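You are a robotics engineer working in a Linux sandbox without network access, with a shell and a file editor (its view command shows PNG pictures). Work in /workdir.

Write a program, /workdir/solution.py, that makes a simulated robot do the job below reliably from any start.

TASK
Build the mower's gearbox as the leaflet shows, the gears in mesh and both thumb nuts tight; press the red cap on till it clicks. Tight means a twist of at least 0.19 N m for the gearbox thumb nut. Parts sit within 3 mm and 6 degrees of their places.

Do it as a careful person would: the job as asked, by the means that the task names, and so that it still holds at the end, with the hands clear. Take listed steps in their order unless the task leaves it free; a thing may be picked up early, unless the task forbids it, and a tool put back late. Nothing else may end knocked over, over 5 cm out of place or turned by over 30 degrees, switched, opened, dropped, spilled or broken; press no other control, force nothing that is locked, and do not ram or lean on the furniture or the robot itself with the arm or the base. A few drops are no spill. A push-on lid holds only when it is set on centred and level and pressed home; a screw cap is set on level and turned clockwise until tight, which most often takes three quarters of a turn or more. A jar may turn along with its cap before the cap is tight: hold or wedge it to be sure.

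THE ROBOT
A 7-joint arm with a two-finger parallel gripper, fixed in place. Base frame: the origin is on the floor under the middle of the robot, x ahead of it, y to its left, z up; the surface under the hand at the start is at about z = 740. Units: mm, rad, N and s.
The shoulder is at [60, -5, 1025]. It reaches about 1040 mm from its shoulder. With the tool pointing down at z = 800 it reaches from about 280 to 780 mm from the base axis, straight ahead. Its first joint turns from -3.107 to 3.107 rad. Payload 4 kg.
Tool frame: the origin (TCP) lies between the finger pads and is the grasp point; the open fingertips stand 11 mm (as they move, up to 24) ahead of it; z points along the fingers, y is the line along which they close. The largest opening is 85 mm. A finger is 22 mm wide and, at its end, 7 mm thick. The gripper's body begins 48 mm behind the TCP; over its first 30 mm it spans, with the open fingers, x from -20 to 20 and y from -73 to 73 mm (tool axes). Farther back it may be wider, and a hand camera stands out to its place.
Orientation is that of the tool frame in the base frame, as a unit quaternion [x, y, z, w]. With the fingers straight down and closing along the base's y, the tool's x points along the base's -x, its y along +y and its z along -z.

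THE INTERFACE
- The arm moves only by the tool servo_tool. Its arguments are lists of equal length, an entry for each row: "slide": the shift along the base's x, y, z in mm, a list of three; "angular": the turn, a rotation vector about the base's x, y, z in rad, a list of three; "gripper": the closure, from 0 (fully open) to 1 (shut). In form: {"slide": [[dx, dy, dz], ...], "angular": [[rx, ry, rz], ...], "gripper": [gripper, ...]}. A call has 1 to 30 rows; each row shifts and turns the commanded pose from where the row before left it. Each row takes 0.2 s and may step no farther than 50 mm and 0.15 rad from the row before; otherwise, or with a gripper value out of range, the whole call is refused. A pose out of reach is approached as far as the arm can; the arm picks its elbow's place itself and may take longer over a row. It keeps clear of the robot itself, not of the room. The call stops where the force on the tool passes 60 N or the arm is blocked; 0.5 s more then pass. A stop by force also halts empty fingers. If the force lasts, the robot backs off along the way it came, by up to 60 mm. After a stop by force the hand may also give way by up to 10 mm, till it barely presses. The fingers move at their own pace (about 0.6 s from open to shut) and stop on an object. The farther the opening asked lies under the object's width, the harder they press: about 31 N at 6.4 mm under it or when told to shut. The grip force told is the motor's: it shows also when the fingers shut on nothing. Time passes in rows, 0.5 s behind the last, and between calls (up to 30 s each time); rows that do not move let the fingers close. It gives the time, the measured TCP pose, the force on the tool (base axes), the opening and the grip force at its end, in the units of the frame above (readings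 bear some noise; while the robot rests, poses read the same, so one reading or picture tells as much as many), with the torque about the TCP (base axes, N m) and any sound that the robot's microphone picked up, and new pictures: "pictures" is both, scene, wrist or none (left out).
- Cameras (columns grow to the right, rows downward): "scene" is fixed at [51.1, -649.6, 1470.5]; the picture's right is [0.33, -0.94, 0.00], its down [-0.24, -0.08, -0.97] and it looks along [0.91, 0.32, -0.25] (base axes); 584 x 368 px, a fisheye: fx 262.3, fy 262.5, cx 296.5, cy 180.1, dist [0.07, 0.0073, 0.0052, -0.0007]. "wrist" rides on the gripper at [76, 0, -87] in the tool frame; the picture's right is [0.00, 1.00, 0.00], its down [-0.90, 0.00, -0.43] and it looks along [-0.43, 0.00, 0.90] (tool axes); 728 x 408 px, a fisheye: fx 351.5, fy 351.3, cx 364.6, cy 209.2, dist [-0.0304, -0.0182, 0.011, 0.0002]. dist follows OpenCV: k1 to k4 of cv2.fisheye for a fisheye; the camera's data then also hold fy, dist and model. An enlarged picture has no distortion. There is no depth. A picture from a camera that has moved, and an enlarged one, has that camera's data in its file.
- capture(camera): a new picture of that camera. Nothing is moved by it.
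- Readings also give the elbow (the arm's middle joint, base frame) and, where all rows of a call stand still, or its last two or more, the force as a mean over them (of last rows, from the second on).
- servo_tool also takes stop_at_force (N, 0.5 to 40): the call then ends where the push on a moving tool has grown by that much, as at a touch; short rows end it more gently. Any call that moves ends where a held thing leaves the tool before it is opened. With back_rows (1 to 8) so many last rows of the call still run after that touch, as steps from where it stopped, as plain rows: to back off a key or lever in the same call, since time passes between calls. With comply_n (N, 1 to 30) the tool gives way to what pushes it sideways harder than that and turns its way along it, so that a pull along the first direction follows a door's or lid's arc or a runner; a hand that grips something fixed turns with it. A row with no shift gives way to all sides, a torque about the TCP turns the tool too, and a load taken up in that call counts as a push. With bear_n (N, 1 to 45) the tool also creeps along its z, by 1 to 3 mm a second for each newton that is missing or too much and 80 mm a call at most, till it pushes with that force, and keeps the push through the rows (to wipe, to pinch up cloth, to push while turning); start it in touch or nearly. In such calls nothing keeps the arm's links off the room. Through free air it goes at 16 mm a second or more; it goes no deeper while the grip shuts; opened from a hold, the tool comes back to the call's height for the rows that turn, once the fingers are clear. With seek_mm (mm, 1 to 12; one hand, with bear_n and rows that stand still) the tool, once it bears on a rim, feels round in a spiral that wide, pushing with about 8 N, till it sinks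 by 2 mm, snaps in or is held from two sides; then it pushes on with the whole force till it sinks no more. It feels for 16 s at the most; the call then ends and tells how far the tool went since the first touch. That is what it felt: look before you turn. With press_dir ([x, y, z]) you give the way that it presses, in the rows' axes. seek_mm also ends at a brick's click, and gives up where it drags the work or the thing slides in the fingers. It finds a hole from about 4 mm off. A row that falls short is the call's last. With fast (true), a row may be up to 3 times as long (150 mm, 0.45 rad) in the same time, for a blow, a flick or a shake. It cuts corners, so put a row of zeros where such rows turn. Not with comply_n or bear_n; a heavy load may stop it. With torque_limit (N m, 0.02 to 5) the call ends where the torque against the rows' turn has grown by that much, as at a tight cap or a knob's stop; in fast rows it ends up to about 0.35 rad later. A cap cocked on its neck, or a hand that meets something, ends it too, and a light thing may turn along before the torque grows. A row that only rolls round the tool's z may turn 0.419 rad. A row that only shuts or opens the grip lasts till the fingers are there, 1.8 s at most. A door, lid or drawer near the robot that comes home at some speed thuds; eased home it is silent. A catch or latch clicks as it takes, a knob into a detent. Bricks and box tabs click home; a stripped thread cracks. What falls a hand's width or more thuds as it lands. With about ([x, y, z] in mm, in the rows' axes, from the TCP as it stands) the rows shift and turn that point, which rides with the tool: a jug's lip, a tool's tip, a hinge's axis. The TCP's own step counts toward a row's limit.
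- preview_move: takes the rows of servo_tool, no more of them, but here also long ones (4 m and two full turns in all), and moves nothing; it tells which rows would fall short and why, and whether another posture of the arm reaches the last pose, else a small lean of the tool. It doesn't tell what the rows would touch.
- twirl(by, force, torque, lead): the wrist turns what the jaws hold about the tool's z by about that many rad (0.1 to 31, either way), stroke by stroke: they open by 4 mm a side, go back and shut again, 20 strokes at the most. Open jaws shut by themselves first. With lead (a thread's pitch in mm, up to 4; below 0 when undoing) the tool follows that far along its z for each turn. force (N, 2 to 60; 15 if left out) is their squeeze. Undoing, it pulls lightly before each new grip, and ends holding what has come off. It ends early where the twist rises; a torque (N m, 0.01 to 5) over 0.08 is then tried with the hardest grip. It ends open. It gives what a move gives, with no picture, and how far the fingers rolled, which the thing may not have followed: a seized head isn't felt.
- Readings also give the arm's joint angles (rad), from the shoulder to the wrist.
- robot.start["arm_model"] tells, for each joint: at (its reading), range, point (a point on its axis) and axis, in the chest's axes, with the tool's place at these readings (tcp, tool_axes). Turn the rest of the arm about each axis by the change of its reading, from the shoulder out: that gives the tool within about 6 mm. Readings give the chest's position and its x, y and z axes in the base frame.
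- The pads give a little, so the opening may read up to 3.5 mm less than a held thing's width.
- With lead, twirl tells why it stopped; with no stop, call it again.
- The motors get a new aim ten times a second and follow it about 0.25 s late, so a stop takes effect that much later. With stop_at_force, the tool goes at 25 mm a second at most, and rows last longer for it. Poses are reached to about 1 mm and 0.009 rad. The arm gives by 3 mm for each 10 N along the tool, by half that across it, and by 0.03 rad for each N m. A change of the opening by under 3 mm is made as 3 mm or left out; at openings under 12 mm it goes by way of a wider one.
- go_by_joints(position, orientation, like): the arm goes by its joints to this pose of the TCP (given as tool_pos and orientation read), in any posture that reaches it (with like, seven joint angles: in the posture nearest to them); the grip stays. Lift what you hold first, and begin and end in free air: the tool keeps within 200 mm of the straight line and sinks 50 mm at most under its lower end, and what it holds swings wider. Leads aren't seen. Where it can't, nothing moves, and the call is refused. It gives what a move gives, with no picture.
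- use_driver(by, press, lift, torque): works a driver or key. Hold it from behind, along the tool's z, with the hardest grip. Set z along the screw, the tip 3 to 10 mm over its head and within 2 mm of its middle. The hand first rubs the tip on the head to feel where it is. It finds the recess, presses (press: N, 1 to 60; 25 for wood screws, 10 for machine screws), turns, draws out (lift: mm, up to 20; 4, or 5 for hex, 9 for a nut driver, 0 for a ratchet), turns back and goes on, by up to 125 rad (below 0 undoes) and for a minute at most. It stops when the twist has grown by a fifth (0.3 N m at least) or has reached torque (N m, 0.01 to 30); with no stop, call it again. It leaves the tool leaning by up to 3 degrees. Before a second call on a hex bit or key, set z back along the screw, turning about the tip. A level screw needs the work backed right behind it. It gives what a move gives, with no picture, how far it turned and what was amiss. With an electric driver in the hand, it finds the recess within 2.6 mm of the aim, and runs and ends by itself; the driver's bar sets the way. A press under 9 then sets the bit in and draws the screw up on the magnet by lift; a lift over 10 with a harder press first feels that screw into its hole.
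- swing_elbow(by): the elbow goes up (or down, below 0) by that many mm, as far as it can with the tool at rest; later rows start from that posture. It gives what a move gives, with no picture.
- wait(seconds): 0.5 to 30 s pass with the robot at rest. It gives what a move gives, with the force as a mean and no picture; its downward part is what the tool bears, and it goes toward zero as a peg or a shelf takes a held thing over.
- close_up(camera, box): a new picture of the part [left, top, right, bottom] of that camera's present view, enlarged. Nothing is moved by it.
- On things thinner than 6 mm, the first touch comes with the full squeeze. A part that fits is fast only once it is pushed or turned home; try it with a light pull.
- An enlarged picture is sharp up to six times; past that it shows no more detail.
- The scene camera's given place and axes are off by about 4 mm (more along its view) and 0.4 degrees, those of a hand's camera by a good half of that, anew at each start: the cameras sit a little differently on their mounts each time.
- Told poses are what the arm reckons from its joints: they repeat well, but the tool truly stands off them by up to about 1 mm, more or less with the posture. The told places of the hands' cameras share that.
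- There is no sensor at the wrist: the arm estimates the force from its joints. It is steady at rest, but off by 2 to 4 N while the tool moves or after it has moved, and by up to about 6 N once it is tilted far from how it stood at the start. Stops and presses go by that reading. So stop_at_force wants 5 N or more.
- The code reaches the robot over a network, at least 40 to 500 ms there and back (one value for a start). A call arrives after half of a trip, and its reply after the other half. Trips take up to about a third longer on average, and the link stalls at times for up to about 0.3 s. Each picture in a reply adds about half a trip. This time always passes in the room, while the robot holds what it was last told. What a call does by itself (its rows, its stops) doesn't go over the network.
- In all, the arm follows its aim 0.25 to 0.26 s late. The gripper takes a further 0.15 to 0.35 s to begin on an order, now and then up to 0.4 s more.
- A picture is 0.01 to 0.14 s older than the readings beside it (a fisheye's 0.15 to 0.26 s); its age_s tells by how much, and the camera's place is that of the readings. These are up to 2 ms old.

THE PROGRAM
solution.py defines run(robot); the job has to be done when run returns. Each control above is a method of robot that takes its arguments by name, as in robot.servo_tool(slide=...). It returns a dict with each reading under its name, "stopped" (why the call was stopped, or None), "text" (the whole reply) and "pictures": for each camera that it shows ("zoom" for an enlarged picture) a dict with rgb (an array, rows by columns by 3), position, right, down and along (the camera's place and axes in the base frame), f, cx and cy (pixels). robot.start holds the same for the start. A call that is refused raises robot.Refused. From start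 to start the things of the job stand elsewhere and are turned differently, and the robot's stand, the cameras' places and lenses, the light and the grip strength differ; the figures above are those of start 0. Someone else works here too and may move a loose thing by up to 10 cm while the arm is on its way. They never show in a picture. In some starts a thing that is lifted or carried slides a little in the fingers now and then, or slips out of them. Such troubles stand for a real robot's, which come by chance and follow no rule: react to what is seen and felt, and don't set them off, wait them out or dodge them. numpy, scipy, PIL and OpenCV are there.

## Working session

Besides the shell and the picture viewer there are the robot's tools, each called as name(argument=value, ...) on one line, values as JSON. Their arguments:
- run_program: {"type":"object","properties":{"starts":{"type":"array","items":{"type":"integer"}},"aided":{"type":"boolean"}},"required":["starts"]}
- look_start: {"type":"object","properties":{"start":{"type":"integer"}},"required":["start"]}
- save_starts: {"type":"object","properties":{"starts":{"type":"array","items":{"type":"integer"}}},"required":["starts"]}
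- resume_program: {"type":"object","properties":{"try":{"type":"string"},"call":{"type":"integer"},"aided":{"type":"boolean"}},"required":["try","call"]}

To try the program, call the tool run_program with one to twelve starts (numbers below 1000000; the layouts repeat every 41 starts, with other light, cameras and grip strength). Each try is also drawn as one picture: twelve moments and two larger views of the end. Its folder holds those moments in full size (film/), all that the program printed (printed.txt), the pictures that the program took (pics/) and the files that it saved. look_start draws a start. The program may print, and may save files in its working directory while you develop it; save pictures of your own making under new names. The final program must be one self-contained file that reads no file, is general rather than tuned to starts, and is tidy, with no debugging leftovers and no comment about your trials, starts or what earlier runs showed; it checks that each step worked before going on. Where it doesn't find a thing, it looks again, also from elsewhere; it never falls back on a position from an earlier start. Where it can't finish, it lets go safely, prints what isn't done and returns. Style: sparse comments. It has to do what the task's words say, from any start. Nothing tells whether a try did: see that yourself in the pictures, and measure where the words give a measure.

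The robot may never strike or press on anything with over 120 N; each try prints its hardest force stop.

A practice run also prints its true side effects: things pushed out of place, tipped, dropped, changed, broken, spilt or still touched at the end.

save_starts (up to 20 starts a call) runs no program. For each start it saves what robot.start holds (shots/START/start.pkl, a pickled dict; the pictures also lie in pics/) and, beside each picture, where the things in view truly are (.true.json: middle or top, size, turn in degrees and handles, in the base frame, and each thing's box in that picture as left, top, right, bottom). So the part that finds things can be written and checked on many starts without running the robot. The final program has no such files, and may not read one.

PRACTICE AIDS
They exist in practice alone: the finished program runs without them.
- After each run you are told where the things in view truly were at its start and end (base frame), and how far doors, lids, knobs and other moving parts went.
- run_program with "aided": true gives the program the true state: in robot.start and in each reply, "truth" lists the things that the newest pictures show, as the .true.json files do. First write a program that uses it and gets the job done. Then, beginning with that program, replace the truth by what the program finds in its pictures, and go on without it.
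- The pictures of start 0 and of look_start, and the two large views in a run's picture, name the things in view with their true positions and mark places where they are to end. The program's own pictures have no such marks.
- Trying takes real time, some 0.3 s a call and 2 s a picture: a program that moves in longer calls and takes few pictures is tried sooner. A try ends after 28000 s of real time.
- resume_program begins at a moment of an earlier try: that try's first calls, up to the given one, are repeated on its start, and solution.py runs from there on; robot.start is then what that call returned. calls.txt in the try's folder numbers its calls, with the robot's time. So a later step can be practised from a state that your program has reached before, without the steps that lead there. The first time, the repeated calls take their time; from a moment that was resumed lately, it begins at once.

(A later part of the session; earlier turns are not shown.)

```bash
cd /workdir && cat dev/src/60_world.py
```

```text
# ---------------------------------------------------------------- what is on the bench

BENCH = (-550, 750, -274, 420)
STOCK = {"bushing": 2, "dowel pin": 2, "plain shaft": 2, "output shaft": 1, "input shaft": 1, "short spacer": 2,
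         "long spacer": 2, "double gear": 2, "bronze gear": 1, "thumb nut": 2, "pulley": 1, "red cap": 1}
USUAL = {kind: (0,) for kind in STOCK if kind != "plain shaft"} | {"thumb nut": (79,), "input shaft": (0, 103)}
FALLEN = {"bushing": (73, 180), "dowel pin": (90,), "plain shaft": (0, 90), "output shaft": (90,), "input shaft": (60,),
          "short spacer": (90,), "long spacer": (90,), "double gear": (180,), "bronze gear": (180,),
          "thumb nut": (0, 180), "pulley": (90, 180), "red cap": (90, 180)}
REVERSIBLE = ("dowel pin", "plain shaft", "short spacer", "long spacer")
SURE, LIKELY, POSSIBLE, FAINT = 0.42, 0.3, 0.21, 0.16


class World:
    def __init__(self, arm):
        self.arm = arm
        self.pilot = Pilot(arm, self.obstacles)
        self.housing = None
        self.fixed, self.loose = [], []
        self.views, self.lost_at = [], []

    @property
    def things(self):
        return self.fixed + self.loose

    def others(self, thing):
        return [other for other in self.things if other is not thing]

    def obstacles(self, without=None):
        blocks = [block for thing in self.others(without) for block in thing.blocks]
        if self.housing:
            left, right, front, back = BENCH
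            blocks += [self.housing.pose(prism(rectangle(right + 5, right + 900, front - 600, back), BENCH_Z, 1800)),
                       self.housing.pose(prism(rectangle(left, right, back, back + 100), BENCH_Z, 1000))]
        return blocks

    def find_housing(self):
        arm, model = self.arm, MODELS["housing"]
        for azimuth, radius in [(a, r) for r in (560, 400, 720) for a in (0, 0.75, -0.75, 0.37, -0.37, 1.3, -1.3)]:
            target = arm.shoulder * (1, 1, 0) + polar(radius, azimuth, RIM_Z)
            view = self.pilot.view_from(target, 430, 260, lowest=SAFE_Z)
            poses = [pose for d in patch(140, 140) for pose in spun(model, *(target + d)[:2], 0, np.arange(24) * PI / 24)]
            value, pose = search([view], model, poses, patch(70, 10), 10)
            for _ in range(2 if value > 0.15 else 0):
                centre = pose(model.centre)
                view = self.pilot.view_from(vec(*centre[:2], RIM_Z), 430, 190, lowest=SAFE_Z)
                poses = spun(model, *centre[:2], 0, pose.yaw + grid((0, PI), (-0.05, 0, 0.05)).sum(1))
                value, pose = search([view], model, poses, grid(span(130, 4), span(16, 4), (0,)) @ pose.R.T, 4, tries=6)
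                if value > 0.45:
                    self.housing = Thing("housing", pose)
                    self.fixed.append(self.housing)
                    return
        raise Failed("the housing was not found")

    def survey(self, requests):
        """The views that the arm can take, out of those asked for."""
        views = []
        for request in requests:
            with suppress(Failed):
                views.append(self.pilot.view_from(*request))
        return views

    def overview(self):
        places = grid((-410, -155, 100, 355, 610), (-140, 150), (BENCH_Z,))
        places = np.vstack([places[::2], places[::-2]])
        return self.survey((self.housing.pose(place), 500, 215, None, 0.0, SAFE_Z) for place in places)

    def calibrate(self, views):
        """Learns how the camera sits on its mount, from views of the housing from all sides."""
        housing, camera = self.housing, self.arm.camera
        views = list(views)
        for u, distance, yaw, slant in ((20, 200, PI, 0.2), (100, 330, 0.7 * PI, 0.25), (100, 240, PI / 2, 0.3),
                                        (100, 330, 0.3 * PI, -0.2), (180, 200, 0, 0.2)):
            yaws = housing.pose.yaw + yaw + vec(0, 0.3, -0.3, 0.7, -0.7)
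            views += self.survey([(housing.pose((u, 0, 800)), distance, 0.5 * distance, yaws, slant, 880)])

        def place(x):
            camera.mount(x[3:])
            return Pose.flat(x[0], x[1], 0, x[2])

        start = np.r_[housing.pose.p[:2], housing.pose.yaw, camera.error]
        x, support = fit(views, visible_edges(housing.model), place, start, [10, 10, 0.05, 3, 3, 3, 0.01, 0.01, 0.01],
                         (30, 20, 12, 8, 5, 3, 2, 2))
        housing.pose = place(x)
        if support < 0.4:
            raise Failed("the camera could not be calibrated")
        return views

    def of_kind(self, *kinds):
        return [thing for thing in self.things if thing.kind in kinds]

    def is_surplus(self, thing):
        """Whether all the parts of its kind are accounted for by likelier ones."""
        def merit(part):
            return part.trust + (part in self.fixed) + 0.2 * (part.tilt < 0.1)

        return sum(other is not thing and merit(other) > merit(thing) for other in self.of_kind(thing.kind)) >= STOCK[thing.kind]

    @property
    def furniture(self):
        return self.of_kind("housing", "cover", "rack", "leaflet")

    def on_bench(self, points, margin=0):
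        u, v, _ = self.housing.pose.inv(points).T
        return np.minimum.reduce([u - BENCH[0], BENCH[1] - u, v - BENCH[2], BENCH[3] - v]) > margin

    def balance(self, views):
        """Learns the colours of the grey housing and the blue bench."""
        def hue(points):
            seen = [view.pixels(view.project(points[view.shows(points, [self.housing])]), 2) for view in views]
            return np.median(np.hstack([np.array(view.hues())[:2, pixels] for view, pixels in zip(views, seen)]), 1)

        self.arm.camera.cast += hue(self.housing.pose(grid(np.arange(-10, 210, 5), span(35, 5), (FLOOR_Z,))))
        self.arm.camera.bench = hue(self.housing.pose(grid(np.arange(*BENCH[:2], 20), np.arange(*BENCH[2:], 20), (BENCH_Z,))))[0]

    def find_leaflet(self, views):
        model = MODELS["leaflet"]
        poses = [self.housing.pose @ Pose.flat(u, 200, BENCH_Z, yaw) for u in (-60, 90, 240) for yaw in span(0.45, 0.05)]
        shifts = grid(span(80, 8), span(110, 8), (0,)) @ self.housing.pose.R.T
        value, pose = search(views, model, poses, shifts, 8, [self.housing], tries=5)
        if value < LIKELY / 2:
            raise Failed("the leaflet was not found")
        self.fixed = [self.housing, Thing("leaflet", pose)]

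    def find_board(self, kind, views):
        """Looks for the cover or the rack where its colour is densest."""
        model = MODELS[kind]
        colour = COLOURS.index(model.stripes[0][0])
        shape = [len(np.arange(*limits, 10)) for limits in (BENCH[:2], BENCH[2:])]
        points = self.housing.pose(grid(np.arange(*BENCH[:2], 10), np.arange(*BENCH[2:], 10), (BENCH_Z + 12,)))
        coloured = np.zeros(len(points), np.float32)
        for view in views:
            coloured = np.maximum(coloured, view.likeness[view.pixels(view.project(points), 2), colour] * view.shows(points))
        density = cv2.GaussianBlur(coloured.reshape(shape), (0, 0), 4.5).ravel()
        for _ in range(3):
            place = points[density.argmax()]
            density[np.linalg.norm(points - place, axis=1) < 110] = 0
            poses = spun(model, *place[:2], BENCH_Z, np.arange(72) * PI / 36)
            near = sorted(views, key=lambda view: np.linalg.norm(view.project(place) - view.rows / 2))[:2]
            value, pose = search(near, model, poses, patch(60, 6), 6, self.of_kind("housing", "leaflet"), tries=6)
            if value > LIKELY:
                self.loose.append(Thing(kind, pose, value))
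                return

    def find_racked_shafts(self, views):
        model = MODELS["plain shaft"]
        for rack in self.of_kind("rack") * (len(self.of_kind("plain shaft")) < STOCK["plain shaft"]):
            for at in RACK:
                pose = refine(views, model, Pose(rack.pose((*at, RACK_TOP - RACK_DEPTH))), FLAT / 5, 2, self.furniture)
                shaft = Thing("plain shaft", pose, score(views, model, pose, self.furniture)[0])
                if shaft.trust > FAINT and not self.collides(shaft):
                    self.loose.append(shaft)

    def ground(self, centre, half):
        """The heights of what a part may rest on."""
        blocks = [block for thing in self.fixed + self.of_kind("cover", "rack") if thing.kind != "leaflet" for block in thing.blocks]
        return HeightMap(blocks, centre - half, centre + half, 1.0, BENCH_Z)

    def footing(self, ground, centre, half, step):
        """Places round the centre, grouped by the height of what a part would stand on there."""
        points = patch(half, step) + centre * (1, 1, 0)
        heights, beside = np.round(ground.at(points)), np.round(ground.at(points, ground.grown(2)))
        around = np.round(ground.at(points, cv2.erode(ground.z, disc(3))))
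        allowed = (beside == heights) & ((around == heights) | (heights < FLOOR_Z)) & (heights < RIM_Z + 6)
        for leaflet in self.of_kind("leaflet"):
            allowed &= leaflet.model.relief.at(leaflet.pose.inv(points)) < 40
        allowed &= self.on_bench(points, -6)
        return [(z, points[allowed & (heights == z)]) for z in np.unique(heights[allowed])]

    def rough_guesses(self, views, rests, place):
        """Likely poses for each kind and tilt; place(model, lift) gives where to search, how widely, and a weight."""
        rough = []
        for kind, tilts in rests.items():
            model = MODELS[kind]
            step = 2.0 if model.radius < 8 else 3.0
            for tilt in np.radians(tilts):
                centre, half, weight = place(model, model.resting(0, 0, 0, tilt)(model.centre)[2])
                probes = patch(half + model.radius, (half + model.radius) / 2) + vec(*centre[:2], BENCH_Z + 1)
                others = [t for t in self.furniture if any(t.hides(probes, view.eye).any() for view in views)]
                turns = 1 if tilt % PI == 0 else int(np.clip(model.size / 2, 16, 40))
                ground = self.ground(centre, half + model.size / 2 + 4)
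                for z, points in self.footing(ground, centre, half, step):
                    for yaw in np.arange(turns) * 2 * PI / turns:
                        pose = model.resting(0, 0, z, tilt, yaw)
                        free = points[ground.clears(pose(model.kernel), points)] if ground.z.max() > z else points
                        if len(free):
                            values, _ = match(views, model, pose, free, step, others)
                            rough.append(Thing(kind, pose.moved(free[values.argmax()]), values.max() * weight))
        return rough

    def polish(self, views, rough, most=3):
        """The best of the rough guesses, fitted to the views."""
        rough = sorted(rough, key=lambda thing: -thing.trust)
        found = []
        for guess in rough:
            if guess.trust < 0.6 * rough[0].trust or len(found) >= 8:
                break
            if sum(thing.kind == guess.kind for thing in found) < most and not self.collides(guess):
                yaws = span(0.09, 0.03) if guess.freedom is LYING else [0]
                poses = [guess.pose.turned(UP * yaw, guess.centre) for yaw in yaws]
                trust, pose = search(views, guess.model, poses, patch(5, 1), 1.6, self.furniture, FLAT, 1)
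                found.append(Thing(guess.kind, pose, trust))
        return sorted(found, key=lambda thing: -thing.trust)

    def strays(self, view, without=None):
        """Masks of the spots in a picture that no known thing accounts for."""
        scale = view.f / (view.eye[2] - BENCH_Z)
        uv = grid(np.arange(0, view.cols, 8), np.arange(0, view.rows, 8))
        over = self.on_bench(view.on_plane(uv, BENCH_Z)).reshape(view.cols // 8, -1).T.astype(np.uint8)
        over = cv2.erode(cv2.resize(over, (view.cols, view.rows)), disc(4 * scale)) > 0
        known = view.silhouette([block for thing in self.others(without) for block in thing.blocks], 4 * scale)
        mask = cv2.morphologyEx((view.foreground & over).astype(np.uint8), cv2.MORPH_CLOSE, disc(2 * scale))
        mask = cv2.morphologyEx(mask * ~known, cv2.MORPH_OPEN, disc(2.2 * scale))
        count, labels = cv2.connectedComponents(mask)
        return [labels == k for k in range(1, count)]

    def identify(self, spot, view, views):
        """The part that a spot in the view most likely shows."""
        middle, radius = cv2.minEnclosingCircle(np.argwhere(spot)[:, ::-1].astype(np.float32))
        ground = view.on_plane(middle, BENCH_Z + 10)
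        radius /= view.scale(ground)
        others = [v for v in views if v is not view and v.shows(ground[None], self.furniture)[0]]
        views = [view] + sorted(others, key=lambda v: -v.scale(ground))[:2]

        def place(model, lift):
            return view.on_plane(middle, BENCH_Z + lift), min(abs(radius - model.size / 2) + 8, 50), min(model.size / radius / 2, 1) ** 0.6

        found = []
        for rests, weight in ((USUAL, 1.0), (FALLEN, 0.9)):
            rests = {kind: tilts for kind, tilts in rests.items() if sum(t.kind == kind for t in self.fixed) < STOCK[kind]}
            for thing in self.polish(views, self.rough_guesses(views, rests, place)):
                share = view.silhouette(thing.blocks, 3 * view.scale(ground))[spot].mean()
                thing.trust *= weight * (0.25 + 0.75 * share) * (share > 0.15)
                thing.trust *= 0.75 if self.is_surplus(thing) else 1
                found.append(thing)
            if any(thing.trust > SURE for thing in found):
                break
        return max(found, key=lambda thing: thing.trust, default=None)

    def collides(self, thing):
        """The known parts that the thing would overlap."""
        core = thing.pose(UP * np.linspace(0.1, 0.9, 7)[:, None] * thing.model.height)

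        def holds(other):
            x, y, z = other.pose.inv(core).T
            return any(0 < h < other.model.height and r < other.model.width_at(h, h) / 2 + 2 for r, h in zip(np.hypot(x, y), z))

        return [other for other in self.of_kind(*STOCK) if other is not thing and holds(other)]

    def forget(self, thing):
        self.loose.remove(thing)
        self.lost_at.append(thing.centre)

    def recheck(self, thing, views):
        """Fits a loose thing anew where the views show it well, and forgets it if it is not there."""
        others = self.others(thing)
        views = [view for view in views if view.inside(view.project(thing.centre), 0.05 * view.rows)
                 and score([view], thing.model, thing.pose, others)[1] > 0.5]
        if views:
            views = sorted(views, key=lambda view: -view.scale(thing.centre))[:3]
            least = np.clip(0.7 * thing.trust, POSSIBLE, LIKELY) if thing.examined_as else LIKELY
            far = np.linalg.norm(views[0].eye - thing.centre) > 350
            thing.trust, thing.pose = search(views, thing.model, [thing.pose], patch(6, 2), 2, others, thing.freedom)
            if thing.trust < (FAINT if far else least):
                self.forget(thing)
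            elif thing.trust < least:
                thing.inspected = False

    def review(self, views):
        """Brings what is known of the loose things up to date with the views."""
        for thing in list(self.loose):
            self.recheck(thing, views)
        for kind in ("cover", "rack"):
            if not self.of_kind(kind):
                self.find_board(kind, views)
        self.find_racked_shafts(views)
        spots = [(view, spot) for view in views for spot in self.strays(view)]
        for view, spot in sorted(spots, key=lambda s: -s[1].sum() / s[0].f ** 2 * (s[0].eye[2] - BENCH_Z) ** 2):
            if view.silhouette([block for thing in self.things for block in thing.blocks], 4)[spot].mean() < 0.7:
                thing = self.identify(spot, view, views)
                if thing and thing.trust > FAINT:
                    self.loose.append(thing)

    def take_stock(self):
        self.find_housing()
        self.views = self.overview()
        self.balance(self.views)
        self.find_leaflet(self.views)
        self.views = self.calibrate(self.views)
        self.find_leaflet(self.views)
        self.review(self.views[:10])
        for kind, count in STOCK.items():
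            self.gather(kind, count)
        self.views, self.lost_at = [], []

    def close_views(self, thing, *sides):
        radius = max(0.6 * thing.model.size, 45) + 25
        yaws = self.arm.azimuth(thing.centre) + SIDES
        views = self.survey((thing.centre, 2.5 * radius, radius, yaws + side, 0.4, 0.0, thing) for side in sides)
        if not views:
            self.loose.remove(thing)
        return views

    def inspect(self, thing):
        """Looks closely at where a thing is thought to be."""
        views = self.close_views(thing, 0.0)
        self.review(views)
        for other in self.loose:
            other.inspected |= np.linalg.norm(other.centre - thing.centre) < 40
        return views

    def can_rest(self, guess, instead_of):
        """Whether a part in that pose would be borne on all sides of its middle."""
        model, centre = guess.model, guess.centre
        skin = guess.pose(np.vstack([polar(model.width_at(z, z) / 2, np.arange(12) * PI / 6, z)
                                     for z in np.linspace(0.5, model.height - 0.5, 24)]))
        ground = HeightMap(self.obstacles(instead_of), centre - model.size, centre + model.size, 1.0, BENCH_Z)
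        touching = (skin - centre)[ground.at(skin, ground.grown(3)) > skin[:, 2] - 4, :2].astype(np.float32)
        return len(touching) > 0 and cv2.pointPolygonTest(cv2.convexHull(touching), (0, 0), True) > -0.15 * model.size - 2

    def examine(self, thing, kind):
        """Looks at a thing from two sides and tries a kind of part on it in every attitude, as it may lean on something."""
        views = self.close_views(thing, 1.1, -1.1)
        if not views:
            return
        model, centre = MODELS[kind], thing.centre
        others = [other for other in self.others(thing) if other in self.fixed or other.tilt < 0.1 or other.examined_as]
        ground, coarse = self.ground(centre, 100), max(2.0, model.size / 14)
        levels = np.unique(np.round(ground.at(patch(model.size / 2, 3) + centre)))
        levels = sorted(levels, key=lambda z: abs(centre[2] - model.size / 4 - z))[:3]
        tilts = np.linspace(0, PI, 17)[:9 if kind in REVERSIBLE else None]
        poses = [model.resting(*centre[:2], z, tilt, yaw) for z in levels for tilt in tilts
                 for yaw in np.linspace(0, 2 * PI, 1 + int(30 * np.sin(tilt)), endpoint=False)]
        shifts = patch(16 + abs(model.size - thing.model.size) / 2, coarse)
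        trust, pose = search(views, model, poses, shifts, coarse, others, FREE, 10, ground)
        leaning = Thing(kind, pose, trust - 0.04)
        tilt = min(np.radians(USUAL.get(kind, ()) + FALLEN[kind]), key=lambda tilt: abs(tilt - leaning.tilt))
        rests = [model.resting(*leaning.centre[:2], z, tilt, heading(pose.axis)) for z in levels]
        trust, pose = search(views, model, rests, patch(5, 1), 1.5, others, ground=ground)
        guesses = [Thing(kind, pose, trust)] + [leaning] * (leaning.freedom is LYING)
        rival = max((guess for guess in guesses if self.can_rest(guess, thing)), key=lambda guess: guess.trust,
                    default=Thing(kind, pose, 0.0))
        thing.trust, thing.pose = search(views, thing.model, [thing.pose], patch(4, 1), 1.5, others, thing.freedom)
        covered = np.zeros(2)
        for view in views:
            masks = [view.silhouette(guess.blocks, 3 * view.scale(centre)) for guess in (thing, rival)]
            spots = np.any([np.zeros_like(masks[0])] + self.strays(view, thing), 0)
            covered += [(mask & spots).sum() + 200 * view.scale(centre) ** 2 for mask in masks]
        if (rival.trust - 0.06) * covered[1] ** 0.7 > thing.trust * covered[0] ** 0.7 and rival.trust > 0.7 * thing.trust:
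            thing.kind, thing.model, thing.pose, thing.trust = kind, model, rival.pose, rival.trust
        thing.inspected = True
        thing.examined_as.add(kind)
        if thing.trust < POSSIBLE:
            self.forget(thing)
        elif thing.trust > SURE:
            self.loose = [other for other in self.loose if other.kind not in STOCK or other.trust > thing.trust
                          or thing not in self.collides(other)]

    def circuit(self):
        """Closer views into the housing and of its ledge from all round."""
        housing = self.housing.pose
        places = [(u, v, PI / 2 if v >= 0 else -PI / 2, 0.5 * (v != 0)) for v in (-65, 0, 65) for u in (-30, 100, 230)]
        return self.survey((housing((u, v, 765)), 280, 110, housing.yaw + yaw + vec(0, 0.5, -0.5, 1, -1, PI), slant)
                           for u, v, yaw, slant in places)

    def hunt(self, kind, views, tilts):
        """The likeliest places of a part on or beside other things and along the bench's edge, where no spot shows."""
        tiles = patch(1100, 36) + vec(*self.housing.centre[:2], BENCH_Z)
        tiles = tiles[self.on_bench(tiles, -25)]
        clutter = HeightMap([block for thing in self.things if thing.kind != "leaflet" for block in thing.blocks],
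                            tiles.min(0), tiles.max(0), 4.0, BENCH_Z)
        edge = self.housing.pose.inv(tiles)[:, 1] < BENCH[2] + 35
        rough = []
        for tile in tiles[edge | (clutter.at(tiles, clutter.grown(22)) > BENCH_Z)]:
            for view in views:
                if view.inside(view.project(tile)):
                    rough += self.rough_guesses([view], {kind: tilts}, lambda model, lift: (tile, 18, 1))
        found = []
        for guess in sorted(rough, key=lambda thing: -thing.trust)[:60]:
            if not self.collides(guess) and all(np.linalg.norm(guess.centre - other.centre) > 10 for other in found):
                near = [view for view in views if score([view], guess.model, guess.pose, self.things)[1] > 0.5]
                values = [search([view], guess.model, [guess.pose], patch(3, 1), 1.5, self.things)[0] for view in near]
                guess.trust = np.mean(sorted(values + [0, FAINT])[-2:])
                found.append(guess)
        return [thing for thing in sorted(found, key=lambda thing: -thing.trust)[:3] if thing.trust > POSSIBLE]

    def doubtful(self):
        """The parts that are faint or do not stand, for as long as they are known."""
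        for thing in sorted(self.loose, key=lambda thing: -thing.model.size):
            if thing in self.loose and thing.kind in STOCK and (thing.trust < SURE or thing.tilt > 0.1):
                yield thing

    def searches(self, kind):
        """Searches ever more widely, pausing after each attempt."""
        yield
        nearby = []
        while self.lost_at:
            views = self.survey([(vec(*self.lost_at.pop()[:2], BENCH_Z), 400, 170)])
            self.review(views)
            nearby += views
            yield
        for take_views in (None, self.overview, self.circuit, self.overview):
            views = take_views() if take_views else self.views + nearby
            if take_views:
                self.review(views)
                yield
            if kind not in STOCK:
                continue
            for thing in self.doubtful():
                if not thing.inspected:
                    self.inspect(thing)
                    yield
            for thing in self.doubtful():
                if kind not in thing.examined_as:
                    self.examine(thing, kind)
                    yield
            for tilts in (USUAL.get(kind, ()), FALLEN[kind]):
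                for thing in self.hunt(kind, views, tilts):
                    self.loose.append(thing)
                    self.examine(thing, kind)
                    if thing in self.loose and thing.trust < SURE:
                        self.loose.remove(thing)
                    yield

    def gather(self, kind, count):
        """The loose parts of a kind, once so many are known or the search is exhausted."""
        for _ in self.searches(kind):
            for thing in self.doubtful():
                if thing.kind == kind and not thing.inspected:
                    self.inspect(thing)
            for thing in self.doubtful():
                if thing.kind == kind and kind not in thing.examined_as:
                    self.examine(thing, kind)
            if sum(thing.kind == kind and thing.trust > LIKELY for thing in self.loose) >= count:
                break
        return [thing for thing in self.loose if thing.kind == kind]

    def free_places(self, radius, near):
        """A few bare places on the bench within easy reach, the nearest first."""
        low = self.arm.shoulder - 900
        room = HeightMap(self.obstacles(), low, low + 1800, 4.0, BENCH_Z)
        space = 4 * cv2.distanceTransform((room.z <= BENCH_Z).astype(np.uint8), cv2.DIST_L2, 5)
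        places = self.housing.pose(grid(np.arange(-400, 600, 20), np.arange(-240, 120, 20), (BENCH_Z,)))
        reach = np.linalg.norm((places - self.arm.shoulder)[:, :2], axis=1)
        cost = (np.linalg.norm(places - near, axis=1) + 3 * np.maximum(abs(reach - 520) - 70, 0)
                + 12 * np.maximum(radius + 70 - room.at(places, space), 0))
        usable = self.on_bench(places, radius + 30) & (room.at(places, space) > radius + 15)
        chosen = []
        for place in places[usable][np.argsort(cost[usable])]:
            if len(chosen) < 4 and all(np.linalg.norm(place - other) > 70 for other in chosen):
                chosen.append(place)
        return chosen
```

```bash
cd /workdir && cat dev/src/70_grip.py dev/src/75_hand.py dev/src/78_fetch.py
```

```text
# ---------------------------------------------------------------- holding parts

# The stretches of each part's axis that the pads may take; the first one is for fitting it.
ZONES = {"bushing": [(14.2, 22), (1, 13)], "dowel pin": [(17, 28), (9, 19)], "plain shaft": [(54, 80), (28, 52)],
         "output shaft": [(28, 48.5), (2, 20)], "input shaft": [(50, 81), (2, 20)], "short spacer": [(1, 9)],
         "long spacer": [(6, 22)], "double gear": [(11, 24)], "bronze gear": [(11, 19)],
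         "thumb nut": [(20, 32), (1, 18)], "pulley": [(1, 14)], "red cap": [(2, 12)], "cover": [(8, 24)] * 2}
HANDLE, HANDLE_WIDTHS = vec(90, 0, 0), (12.0, 70.0)
HOVER, RELEASE_GAP = 55.0, 3.5


class Lost(Failed):
    """A part is not where it was, or has left the fingers."""


class Hold:
    """A way to hold a part: its pose in the tool's axes, the point of it between the pads and its width there."""

    def __init__(self, pose, middle, width, cost=0.0):
        self.pose, self.middle, self.width, self.cost = pose, middle, width, cost

    @property
    def lean(self):
        return np.arccos(np.clip(-self.pose.axis[2], -1, 1))


@lru_cache(maxsize=None)
def holds(kind, zone=0):
    z0, z1 = ZONES[kind][zone]
    middle, half = UP * (z0 + z1) / 2, (z1 - z0) / 2
    width = HANDLE_WIDTHS[zone] if kind == "cover" else MODELS[kind].width_at(z0 + 0.5, z1 - 0.5)
    depths = [half - 0.5] + [depth for depth in (8, 5, 3, 1.5, 0) if depth < half - 1.5]
    leans = np.radians([0] + [side * lean for lean in (5, 10, 15, 21, 28, 35, 42, *range(50, 150, 10)) for side in (1, -1)])
    tip, ways = fingertip(width), []
    for lean, x, depth in np.vstack([grid(leans, (0, 4, -4, 7, -7), depths), grid(leans, (8.9, -8.9), (2.2,))]):
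        R = turn(EY * lean) @ DOWN
        pose = Pose(vec(x, 0, tip - depth) - R @ middle, R)
        px, _, pz = pose(UP * np.arange(z0 + 0.25, z1, 0.5)[:, None]).T
        contact = 0.5 * ramp(np.minimum(11 - abs(px), tip - pz), 0, 3).sum()
        if contact > 1.8:
            ways.append(Hold(pose, middle, width, 3 / (contact + 0.1) + 0.03 * abs(x) + 0.5 * zone))
    return ways


@lru_cache(maxsize=None)
def end_holds(kind):
    """Holds by the two end faces, for a part that lies along a wall."""
    model, ways = MODELS[kind], []
    if model.height > FULL_OPENING - 5:
        return ways
    face = min(8, *(model.rz[model.rz[:, 1] == z, 0].max() for z in (0, model.height)))
    for side, x, depth in grid((1, -1), (0, 5, -5, 8.5, -8.5, 9.5, -9.5), (0.85, 0.3)):
        R = np.array([side * EY, side * UP, EX])
        pose = Pose(vec(x, 0, fingertip(model.height) - depth * face) - R @ model.centre, R)
        ways.append(Hold(pose, model.centre, model.height, 1.6 + 0.06 * abs(x) - 0.6 * depth))
    return ways


def spins(pose, count=24, first=0.0):
    return [pose @ Pose.flat(0, 0, 0, first + 2 * PI * k / count) for k in range(count)]


class Site:
    """Rates the poses of the hand that go with a part's poses at one place."""

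    def __init__(self, world, thing, poses, taking=False):
        self.arm, self.poses = world.arm, poses
        self.gaps, self.misses = ((8, 4, 2.5), thing.misses) if taking else ((RELEASE_GAP,), ())
        self.clearance = Clearance(world.obstacles(thing), poses[0].p)
        self.itself = Clearance(thing.blocks if taking else [], thing.centre, thing.model.size / 2 + 15)
        self.turns = np.array([pose.R[2] for pose in poses])
        self.best = lru_cache(maxsize=None)(self.rate)

    def tilts(self, hold):
        return np.arccos(np.clip(-self.turns @ hold.pose.R[2], -1, 1))

    def rate(self, hold):
        """(cost, pose of the part, opening) for the best of the poses."""
        best = (np.inf, None, None)
        for pose, tilt in zip(self.poses, self.tilts(hold)):
            tool = pose @ hold.pose.inv
            if tilt > 1.15 or tilt ** 2 > best[0]:
                continue
            ease = min(self.arm.ease(tool), self.arm.ease(tool.moved(UP * HOVER)))
            nearly_shut = tool(hand_points(round(hold.width + 5)))
            if ease < 0.08 or not self.itself(nearly_shut):
                continue
            cost = tilt ** 2 + 0.25 * (1 - ease) ** 2 + 0.3 * self.clearance.blocks_sight(tool(LENS), pose(hold.middle))
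            cost += sum(np.linalg.norm(rotvec_of(tool.R @ R.T)) < 0.6 for R in self.misses)
            for gap in self.gaps:
                opening = min(hold.width + 2 * gap, FULL_OPENING)
                margin = self.clearance(np.vstack([nearly_shut, tool(hand_points(round(opening)))]))
                if margin and cost + 0.9 / margin + 0.5 / gap < best[0]:
                    best = (cost + 0.9 / margin + 0.5 / gap, pose, opening)
        return best


class Plan:
    def __init__(self, cost, hold, start, opening, end):
        self.cost, self.hold, self.start, self.opening, self.end = cost, hold, start, opening, end


def plan_carry(ways, source, target):
    """The best way to take a part at one site and leave it at the other, or None."""
    best = Plan(np.inf, None, None, None, None)
    bounds = [hold.cost + source.tilts(hold).min() ** 2 + target.tilts(hold).min() ** 2 for hold in ways]
    for k in np.argsort(bounds):
        if bounds[k] + 0.35 > best.cost:
            break
        taking, start, opening = source.best(ways[k])
        if bounds[k] + taking < np.inf:
            leaving, end, _ = target.best(ways[k])
            if ways[k].cost + taking + leaving < best.cost:
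                best = Plan(ways[k].cost + taking + leaving, ways[k], start, opening, end)
    return best if best.hold else None


def cheapest(plans):
    """The cheapest plan; earlier ones win when it is close."""
    return min(((plan.cost + 0.05 * k, k, plan) for k, plan in enumerate(plans) if plan), default=(None,))[-1]


class Gripper:
    """Takes parts, keeps track of them between the fingers, and lets them go."""

    def __init__(self, world):
        self.world, self.arm, self.pilot = world, world.arm, world.pilot
        self.held = self.grip = self.zone = self.width = self.slide = self.origin = None
        self.middles = []

    @property
    def middle(self):
        """Where the camera sees the middle between the fingers, in the tool's axes."""
        return EY * np.median(self.middles or [0.0])

    @property
    def carried(self):
        return self.arm.pose @ self.grip

    @property
    def foot(self):
        """The point on the held part's bottom that lies under the fingers, in its own axes."""
        return self.zone * (1, 1, 0)

    @property
    def height(self):
        return self.carried(self.foot)[2]

    def check_held(self):
        """Notices a part that has left the fingers, or has slid till they hold a thinner stretch of it."""
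        opening, model = self.arm.opening, self.held.model
        if opening > self.width - 2.5:
            return
        above = np.arange(self.zone[2], model.height) if self.held.kind in STOCK else ()
        thinner = [z for z in above if abs(model.width_at(z, z) - opening) < 2.5]
        if opening < 4 or not thinner:
            self.world.lost_at.append(self.carried.p)
            kind, self.held = self.held.kind, None
            raise Lost(f"the {kind} slipped out of the fingers")
        slide = thinner[0] + 8 - self.zone[2]
        self.grip, self.zone, self.width = self.grip @ Pose(-UP * slide), self.zone + UP * slide, opening

    def move(self, pose, step=SLOW, **options):
        """Brings the held part to a pose."""
        self.arm.go(pose @ self.grip.inv, step, **options)
        self.check_held()

    def carry(self, pose):
        try:
            self.pilot.travel(pose @ self.grip.inv, load=self.grip(np.vstack(self.held.model.blocks)))
        finally:
            self.check_held()

    def locate(self, thing, views):
        others = self.world.others(thing)
        if score(views, thing.model, thing.pose, others)[1] < 0.3:
            return
        value, pose = search(views, thing.model, [thing.pose], patch(4, 1), 1.5, others, thing.freedom)
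        if value < POSSIBLE:
            self.world.forget(thing)
            raise Lost(f"the {thing.kind} is no longer where it was")
        thing.pose = pose

    def take(self, thing, plan):
        arm, hold = self.arm, plan.hold
        axes = thing.pose.inv @ plan.start
        radius = min(0.5 * thing.model.size + 22, 100)

        def grasp():
            return thing.pose @ axes @ hold.pose.moved(self.middle).inv

        thing.misses.append(grasp().R)
        thing.examined_as.clear()
        self.pilot.travel(grasp().moved(UP * HOVER), plan.opening)
        views = [arm.look(thing.centre, radius)]
        self.locate(thing, views)
        arm.go(grasp().moved(UP * (HOVER - 8)))
        arm.go(grasp(), 5.0, stop_at_force=8)
        if not arm.is_at(grasp(), 3.5):
            raise Lost(f"the fingers did not get down to the {thing.kind}")
        views.append(arm.look(thing.centre, radius))
        self.locate(thing, views[1:])
        freedom = np.maximum(thing.freedom, (0, 0, 0.5, 0, 0, 0))
        thing.pose = refine(views, thing.model, thing.pose, freedom, 1, self.world.others(thing))
        if np.linalg.norm(grasp().p - arm.pose.p) > 0.9:
            arm.go(grasp(), 2.0, stop_at_force=8)
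        seen = arm.pose.inv @ thing.pose @ axes
        arm.set_opening(0)
        if not -4.5 < arm.opening - hold.width < 1.5:
            arm.set_opening(plan.opening)
            raise Lost(f"the fingers did not close on the {thing.kind} as they should")
        R = turn(EY * np.arctan2(np.cross(hold.pose.axis, seen.axis)[1], hold.pose.axis @ seen.axis)) @ hold.pose.R
        self.grip, self.zone = Pose(seen(hold.middle) * (1, 0, 1) + self.middle - R @ hold.middle, R), hold.middle
        if thing.kind == "cover":
            self.grip, self.zone = self.grip @ axes.inv, axes(hold.middle)
        self.world.loose.remove(thing)
        self.held, self.width, self.slide, self.origin, thing.misses = thing, arm.opening, 0.0, self.carried, []
        self.move(self.carried.moved(UP * 25), 6.0)

    def sight(self, view):
        """Finds how the part sits between the fingers now; it may have slid down."""
        model, tool, grip = self.held.model, view.tool, self.grip
        pivot, others = grip(self.zone), self.world.fixed
        steps = grid(span(1, 0.5), span(0.5 if self.middles else 2.0, 0.5), np.arange(-1 - round(self.slide), 14, 0.5))
        shifts = steps[:, :2] @ tool.R[:, :2].T - steps[:, 2:] * UP
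        values = match([view], model, tool @ grip, shifts, 1.0, others)[0]
        best = np.argmax(values - 0.04 * abs(steps[:, 0]) - 0.01 * abs(steps[:, 2]))

        def place(x):
            return tool @ grip.turned(x[3:], pivot).moved(x[:3])

        x, _ = fit([view], visible_edges(model, others), place, np.r_[shifts[best] @ tool.R, 0, 0, 0],
                   (0.7, 0.5, 0.7, 0.004, 0.02, 0.004), (4, 3, 2, 2))
        self.grip, self.slide = tool.inv @ place(x), max(self.slide + steps[best, 2], 0)
        self.held.pose = place(x)
        self.middles.append(pivot[1] + x[1])

    def look_at_held(self):
        model = self.held.model
        self.sight(self.arm.look(self.carried(self.foot + UP * model.centre[2]), min(model.size / 2 + 15, 100)))

    def release(self):
        thing, self.held = self.held, None
        thing.pose = self.carried
        self.arm.set_opening(self.width + 2 + 2 * RELEASE_GAP)
        return thing

    def back_off(self):
        self.arm.follow([(pose, 8.0) for pose in self.pilot.rise(self.arm.pose, self.arm.pose.p[2] + 70)])

ON_ITS_SIDE = {"bushing": 73, "dowel pin": 90, "plain shaft": 90, "output shaft": 90, "input shaft": 103,
               "short spacer": 90, "long spacer": 90, "thumb nut": 79, "pulley": 90, "red cap": 90}
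DRAG_OPENING = 60


class Porter:
    """Fetches parts, and puts them down on the bench to take them in a better hold or to get them out of the way."""

    def __init__(self, world, gripper):
        self.world, self.arm, self.gripper = world, world.arm, gripper

    def source(self, thing):
        """Looks closely at a thing; gives the site to take it from, or None if it is not there."""
        world = self.world
        views = world.inspect(thing)
        if thing in world.loose and thing.kind in STOCK and not thing.examined_as and (thing.tilt > 0.1 or thing.misses):
            world.examine(thing, thing.kind)
        if thing not in world.loose:
            return None
        height = thing.pose.p[2] + thing.model.lowest(thing.tilt) - BENCH_Z if thing.kind in STOCK else 0
        thing.pose = thing.pose.moved(UP * -height * (abs(height) < 1.5))
        if thing.kind == "double gear":
            poses = spins(thing.pose, 12, phase(views, thing, thing.model.tooth_edges(1), 12)[0] + PI / 12)
        else:
            ends = [thing.pose] + [thing.pose @ Pose(UP * thing.model.centre[2] * 2, DOWN)] * (thing.kind in REVERSIBLE)
            poses = [pose for end in ends for pose in spins(end, 24, heading(end.R[2]) * (thing.freedom is LYING))]
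        return Site(world, thing, poses, taking=True)

    def choose(self, kind):
        """A loose part of the kind, and the site to take it from."""
        for _ in range(6):
            known = self.world.gather(kind, 1)
            if not known and not self.uncover():
                break
            if known:
                thing = min(known, key=lambda t: (len(t.misses) // 2, t.trust < SURE, t.tilt > 0.2,
                                                  np.linalg.norm(t.centre - self.arm.pose.p)))
                source = self.source(thing)
                if source:
                    return thing, source
        raise Failed(f"no {kind} was found")

    def resting_sites(self, thing):
        """Sites on the bench for a part: first where it stands or tips onto its bottom, then where it lies on its
        side, turned so that it can be stood up from there."""
        model, places = thing.model, self.world.free_places(thing.model.size / 2, thing.centre)

        def tilted(tilt):
            sideways = vec(1.3, 1.6, 1.9, -1.3, -1.6, -1.9)
            return [Site(self.world, thing, [pose for yaw in self.arm.azimuth(place) + sideways
                                             for pose in spins(model.resting(*place, tilt, yaw), 2)]) for place in places]

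        upright = [Site(self.world, thing, spun(model, *place, np.arange(24) * PI / 12)) for place in places]
        if thing.kind not in ON_ITS_SIDE:
            yield upright
            return
        tipping, lying = 0.6 * np.arctan2(model.rz[1, 0], model.centre[2]), np.radians(ON_ITS_SIDE[thing.kind])
        yield upright + (tilted(tipping) if tipping > 0.5 and thing.tilt > 1 else [])
        yield tilted(lying) + (tilted(lying + 0.45) if thing.tilt > 2.5 else [])

    def put_down(self, pose):
        gripper = self.gripper
        gripper.carry(pose.moved(UP * 30))
        gripper.look_at_held()
        gripper.move(pose.moved(UP * 8), 5.0, stop_at_force=8)
        gripper.move(pose.moved(UP * -6), 1.2, stop_at_force=6)
        thing = gripper.release()
        thing.pose = pose
        self.world.loose.append(thing)
        gripper.back_off()

    def put_aside(self, thing, source):
        """Moves a part to a free place on the bench, if it can be taken."""
        ways = [hold for zone in range(len(ZONES[thing.kind])) for hold in holds(thing.kind, zone)] + end_holds(thing.kind)
        for targets in self.resting_sites(thing):
            plan = cheapest(plan_carry(ways, source, target) for target in targets)
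            if plan:
                self.gripper.take(thing, plan)
                self.put_down(plan.end)
                return True
        return False

    def clear(self, thing):
        source = self.source(thing)
        if source and self.world.is_surplus(thing):
            self.world.forget(thing)
        return thing in self.world.loose and self.put_aside(thing, source)

    def make_room(self, point, spared):
        """Moves the nearest part away from a point; tells whether there is more room than was thought."""
        def distance(thing):
            return np.linalg.norm((thing.centre - point)[:2]) - thing.model.size / 2

        near = [thing for thing in self.world.loose if thing is not spared and thing.kind in STOCK and distance(thing) < 100]
        return (any(thing in self.world.loose and self.clear(thing) for thing in sorted(near, key=distance))
                or any(thing not in self.world.loose for thing in near))

    def shift_cover(self, point):
        """Puts the cover farther from a point that it lies close to."""
        for cover in self.world.loose:
            if cover.kind != "cover":
                continue
            outline = cover.pose(np.vstack([cover.model.all_edges(4)[0], grid(np.arange(-20, 230, 6), span(48, 6), (5,))]))
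            shifts = np.array(sorted(patch(150, 10), key=np.linalg.norm))
            gaps = np.linalg.norm((outline + shifts[:, None] - point)[..., :2], axis=2).min(1)
            room = HeightMap(self.world.obstacles(cover), cover.centre - 400, cover.centre + 400, 2.0, BENCH_Z)
            free = (room.at(outline + shifts[:, None], room.grown(8)) <= BENCH_Z).all(1)
            good = free & (gaps > 55) & self.world.on_bench(cover.centre + shifts, 50)
            if gaps[0] < 35 and good.any():
                goal = cover.pose.moved(shifts[good][0])
                self.fetch_cover(goal, 0.5)
                self.put_down(goal)
                return True
        return False

    def ways_out(self, thing, clearance):
        """The directions in which a part can slide or roll, with what it gains in room and reach."""
        core = thing.pose(thing.model.kernel)
        space = sum(np.minimum(cv2.distanceTransform(np.uint8(clearance.map.z < core[:, 2].min() + above), cv2.DIST_L2, 5), enough)
                    for above, enough in ((0, 30), (45, 60)))
        for way in polar(1.0, np.arange(24) * PI / 12):
            room = vec(*(clearance.map.at(core + way * length, space).min() for length in range(0, 50, 5)))
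            strain = [max(abs(np.linalg.norm((thing.centre + way * length - self.arm.shoulder)[:2]) - 520), 150) for length in (0, 40)]
            gain = room.mean() - room[0] + 0.3 * (strain[0] - strain[1])
            if room[:5].min() > room[0] - 1 and gain > 0 and self.world.on_bench(thing.centre + 60 * way, 20):
                yield way, gain

    def drags(self, thing, clearance):
        """Ways to draw a part along with one fingertip on its top, as (cost, pose of the hand, shift)."""
        points, ways = np.vstack(thing.blocks), list(self.ways_out(thing, clearance))
        top = points[points[:, 2] > points[:, 2].max() - 1].mean(0)
        for yaw, pitch, roll in grid(np.arange(24) * PI / 12, span(0.45, 0.15), span(0.45, 0.15)):
            R, tilt = facing(yaw, pitch) @ turn(EX * roll), np.hypot(pitch, roll)
            if tilt > 0.5 or min(self.arm.ease(Pose(top + UP * z, R)) for z in (20, 20 + HOVER)) < 0.1:
                continue
            hand = hand_points(DRAG_OPENING) @ R.T
            cost = 2 * tilt + sum(np.linalg.norm(rotvec_of(R @ tried.T)) < 0.4 for tried in thing.misses)
            for x, y, side in grid((0, 5, -5, 8, -8, 10, -10), (0, 2.5, -2.5), (1, -1)):
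                tool = Pose(top + UP * 3 * tilt - R @ (x, y + side * (DRAG_OPENING / 2 + 3.5), fingertip(DRAG_OPENING)), R)
                margin = min(clearance(hand + tool.p), 4)
                for way, gain in ways if margin else ():
                    along, across, ahead = way @ R
                    pad = min((11 + x * np.sign(along)) / (abs(along) + 1e-3), (3.5 + y * np.sign(across)) / (abs(across) + 1e-3))
                    rolling = abs(np.cross(way, thing.pose.axis)[2])
                    length = min(2 * pad / rolling, 35) if rolling > 0.1 else 25
                    yield (cost + 0.03 * abs(x) + 0.1 * abs(y) + 0.5 / margin - ahead - np.log(gain * length * (2 - rolling)),
                           tool, way * length)

    def dislodge(self, thing):
        """Draws a part away from what it stands or lies against."""
        arm, world = self.arm, self.world
        clearance = Clearance(world.obstacles(thing), thing.centre)
        for _, tool, shift in sorted(self.drags(thing, clearance), key=lambda drag: drag[0]):
            if all(clearance(tool.moved(share * shift)(hand_points(DRAG_OPENING))) for share in (0.25, 0.5, 0.75, 1)):
                thing.misses.append(tool.R)
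                world.pilot.travel(tool.moved(UP * 30), DRAG_OPENING)
                arm.go(tool.moved(UP * 2), 4.0, stop_at_force=8)
                arm.bear_down(6)
                arm.shift(shift, 2.5, stop_at_force=15)
                self.gripper.back_off()
                thing.pose = thing.pose.moved(0.4 * shift)
                world.examine(thing, thing.kind)
                if thing in world.loose and thing.trust < SURE:
                    world.forget(thing)
                return True
        return False

    def uncover(self):
        """Stands up a part that lies, since it may hide another."""
        for thing in sorted(self.world.loose, key=lambda thing: -thing.model.size):
            if thing in self.world.loose and thing.tilt > 0.2:
                self.world.lost_at.append(thing.centre)
                if self.clear(thing) or thing not in self.world.loose:
                    return True
        return False

    def fetch(self, kind, goal, most_lean):
        """Takes a part in a hold that suits the goal pose; gives the turn about its axis that it will have there."""
        if kind == "cover":
            return self.fetch_cover(goal, most_lean)
        ways = [hold for hold in holds(kind) if hold.lean <= most_lean + 0.01 and (most_lean or not hold.pose.p[0])]
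        for _ in range(8):
            thing, source = self.choose(kind)
            target = Site(self.world, thing, spins(goal))
            plan = plan_carry(ways, source, target)
            if plan:
                self.gripper.take(thing, plan)
                return plan.end.yaw - goal.yaw
            if all(target.best(hold)[1] is None for hold in ways):
                helped = self.make_room(goal.p, thing)
            else:
                helped = (self.put_aside(thing, source) or self.make_room(thing.centre, thing)
                          or self.shift_cover(thing.centre) or self.dislodge(thing))
            if not helped:
                thing.misses.append(np.eye(3))
                thing.examined_as.clear()
        raise Failed(f"there is no way to take the {kind}")

    def fetch_cover(self, goal, most_lean):
        """Takes the cover by its handle's faces or, where the wrist cannot turn so far, by the handle's ends."""
        handles = [(Pose.flat(*HANDLE, PI * (side + 0.5 * (1 - zone))), [hold for hold in holds("cover", zone) if hold.lean < most_lean])
                   for zone in (0, 1) for side in (0, 1)]
        for _ in range(3):
            cover, _ = self.choose("cover")
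            plan = cheapest(plan_carry(ways, Site(self.world, cover, [cover.pose @ handle], taking=True),
                                       Site(self.world, cover, [goal @ handle])) for handle, ways in handles)
            if plan:
                self.gripper.take(cover, plan)
                return 0.0
            self.make_room(cover.pose(HANDLE), cover)
        raise Failed("there is no way to take the cover")

    def put_back(self):
        """Puts down what the hand holds, as it holds it."""
        gripper = self.gripper
        thing, hold = gripper.held, Hold(gripper.grip, gripper.zone, gripper.width)
        thing.pose = gripper.carried
        poses = (site.best(hold)[1] for sites in self.resting_sites(thing) for site in sites)
        self.put_down(next(filter(None, poses), gripper.origin))
```

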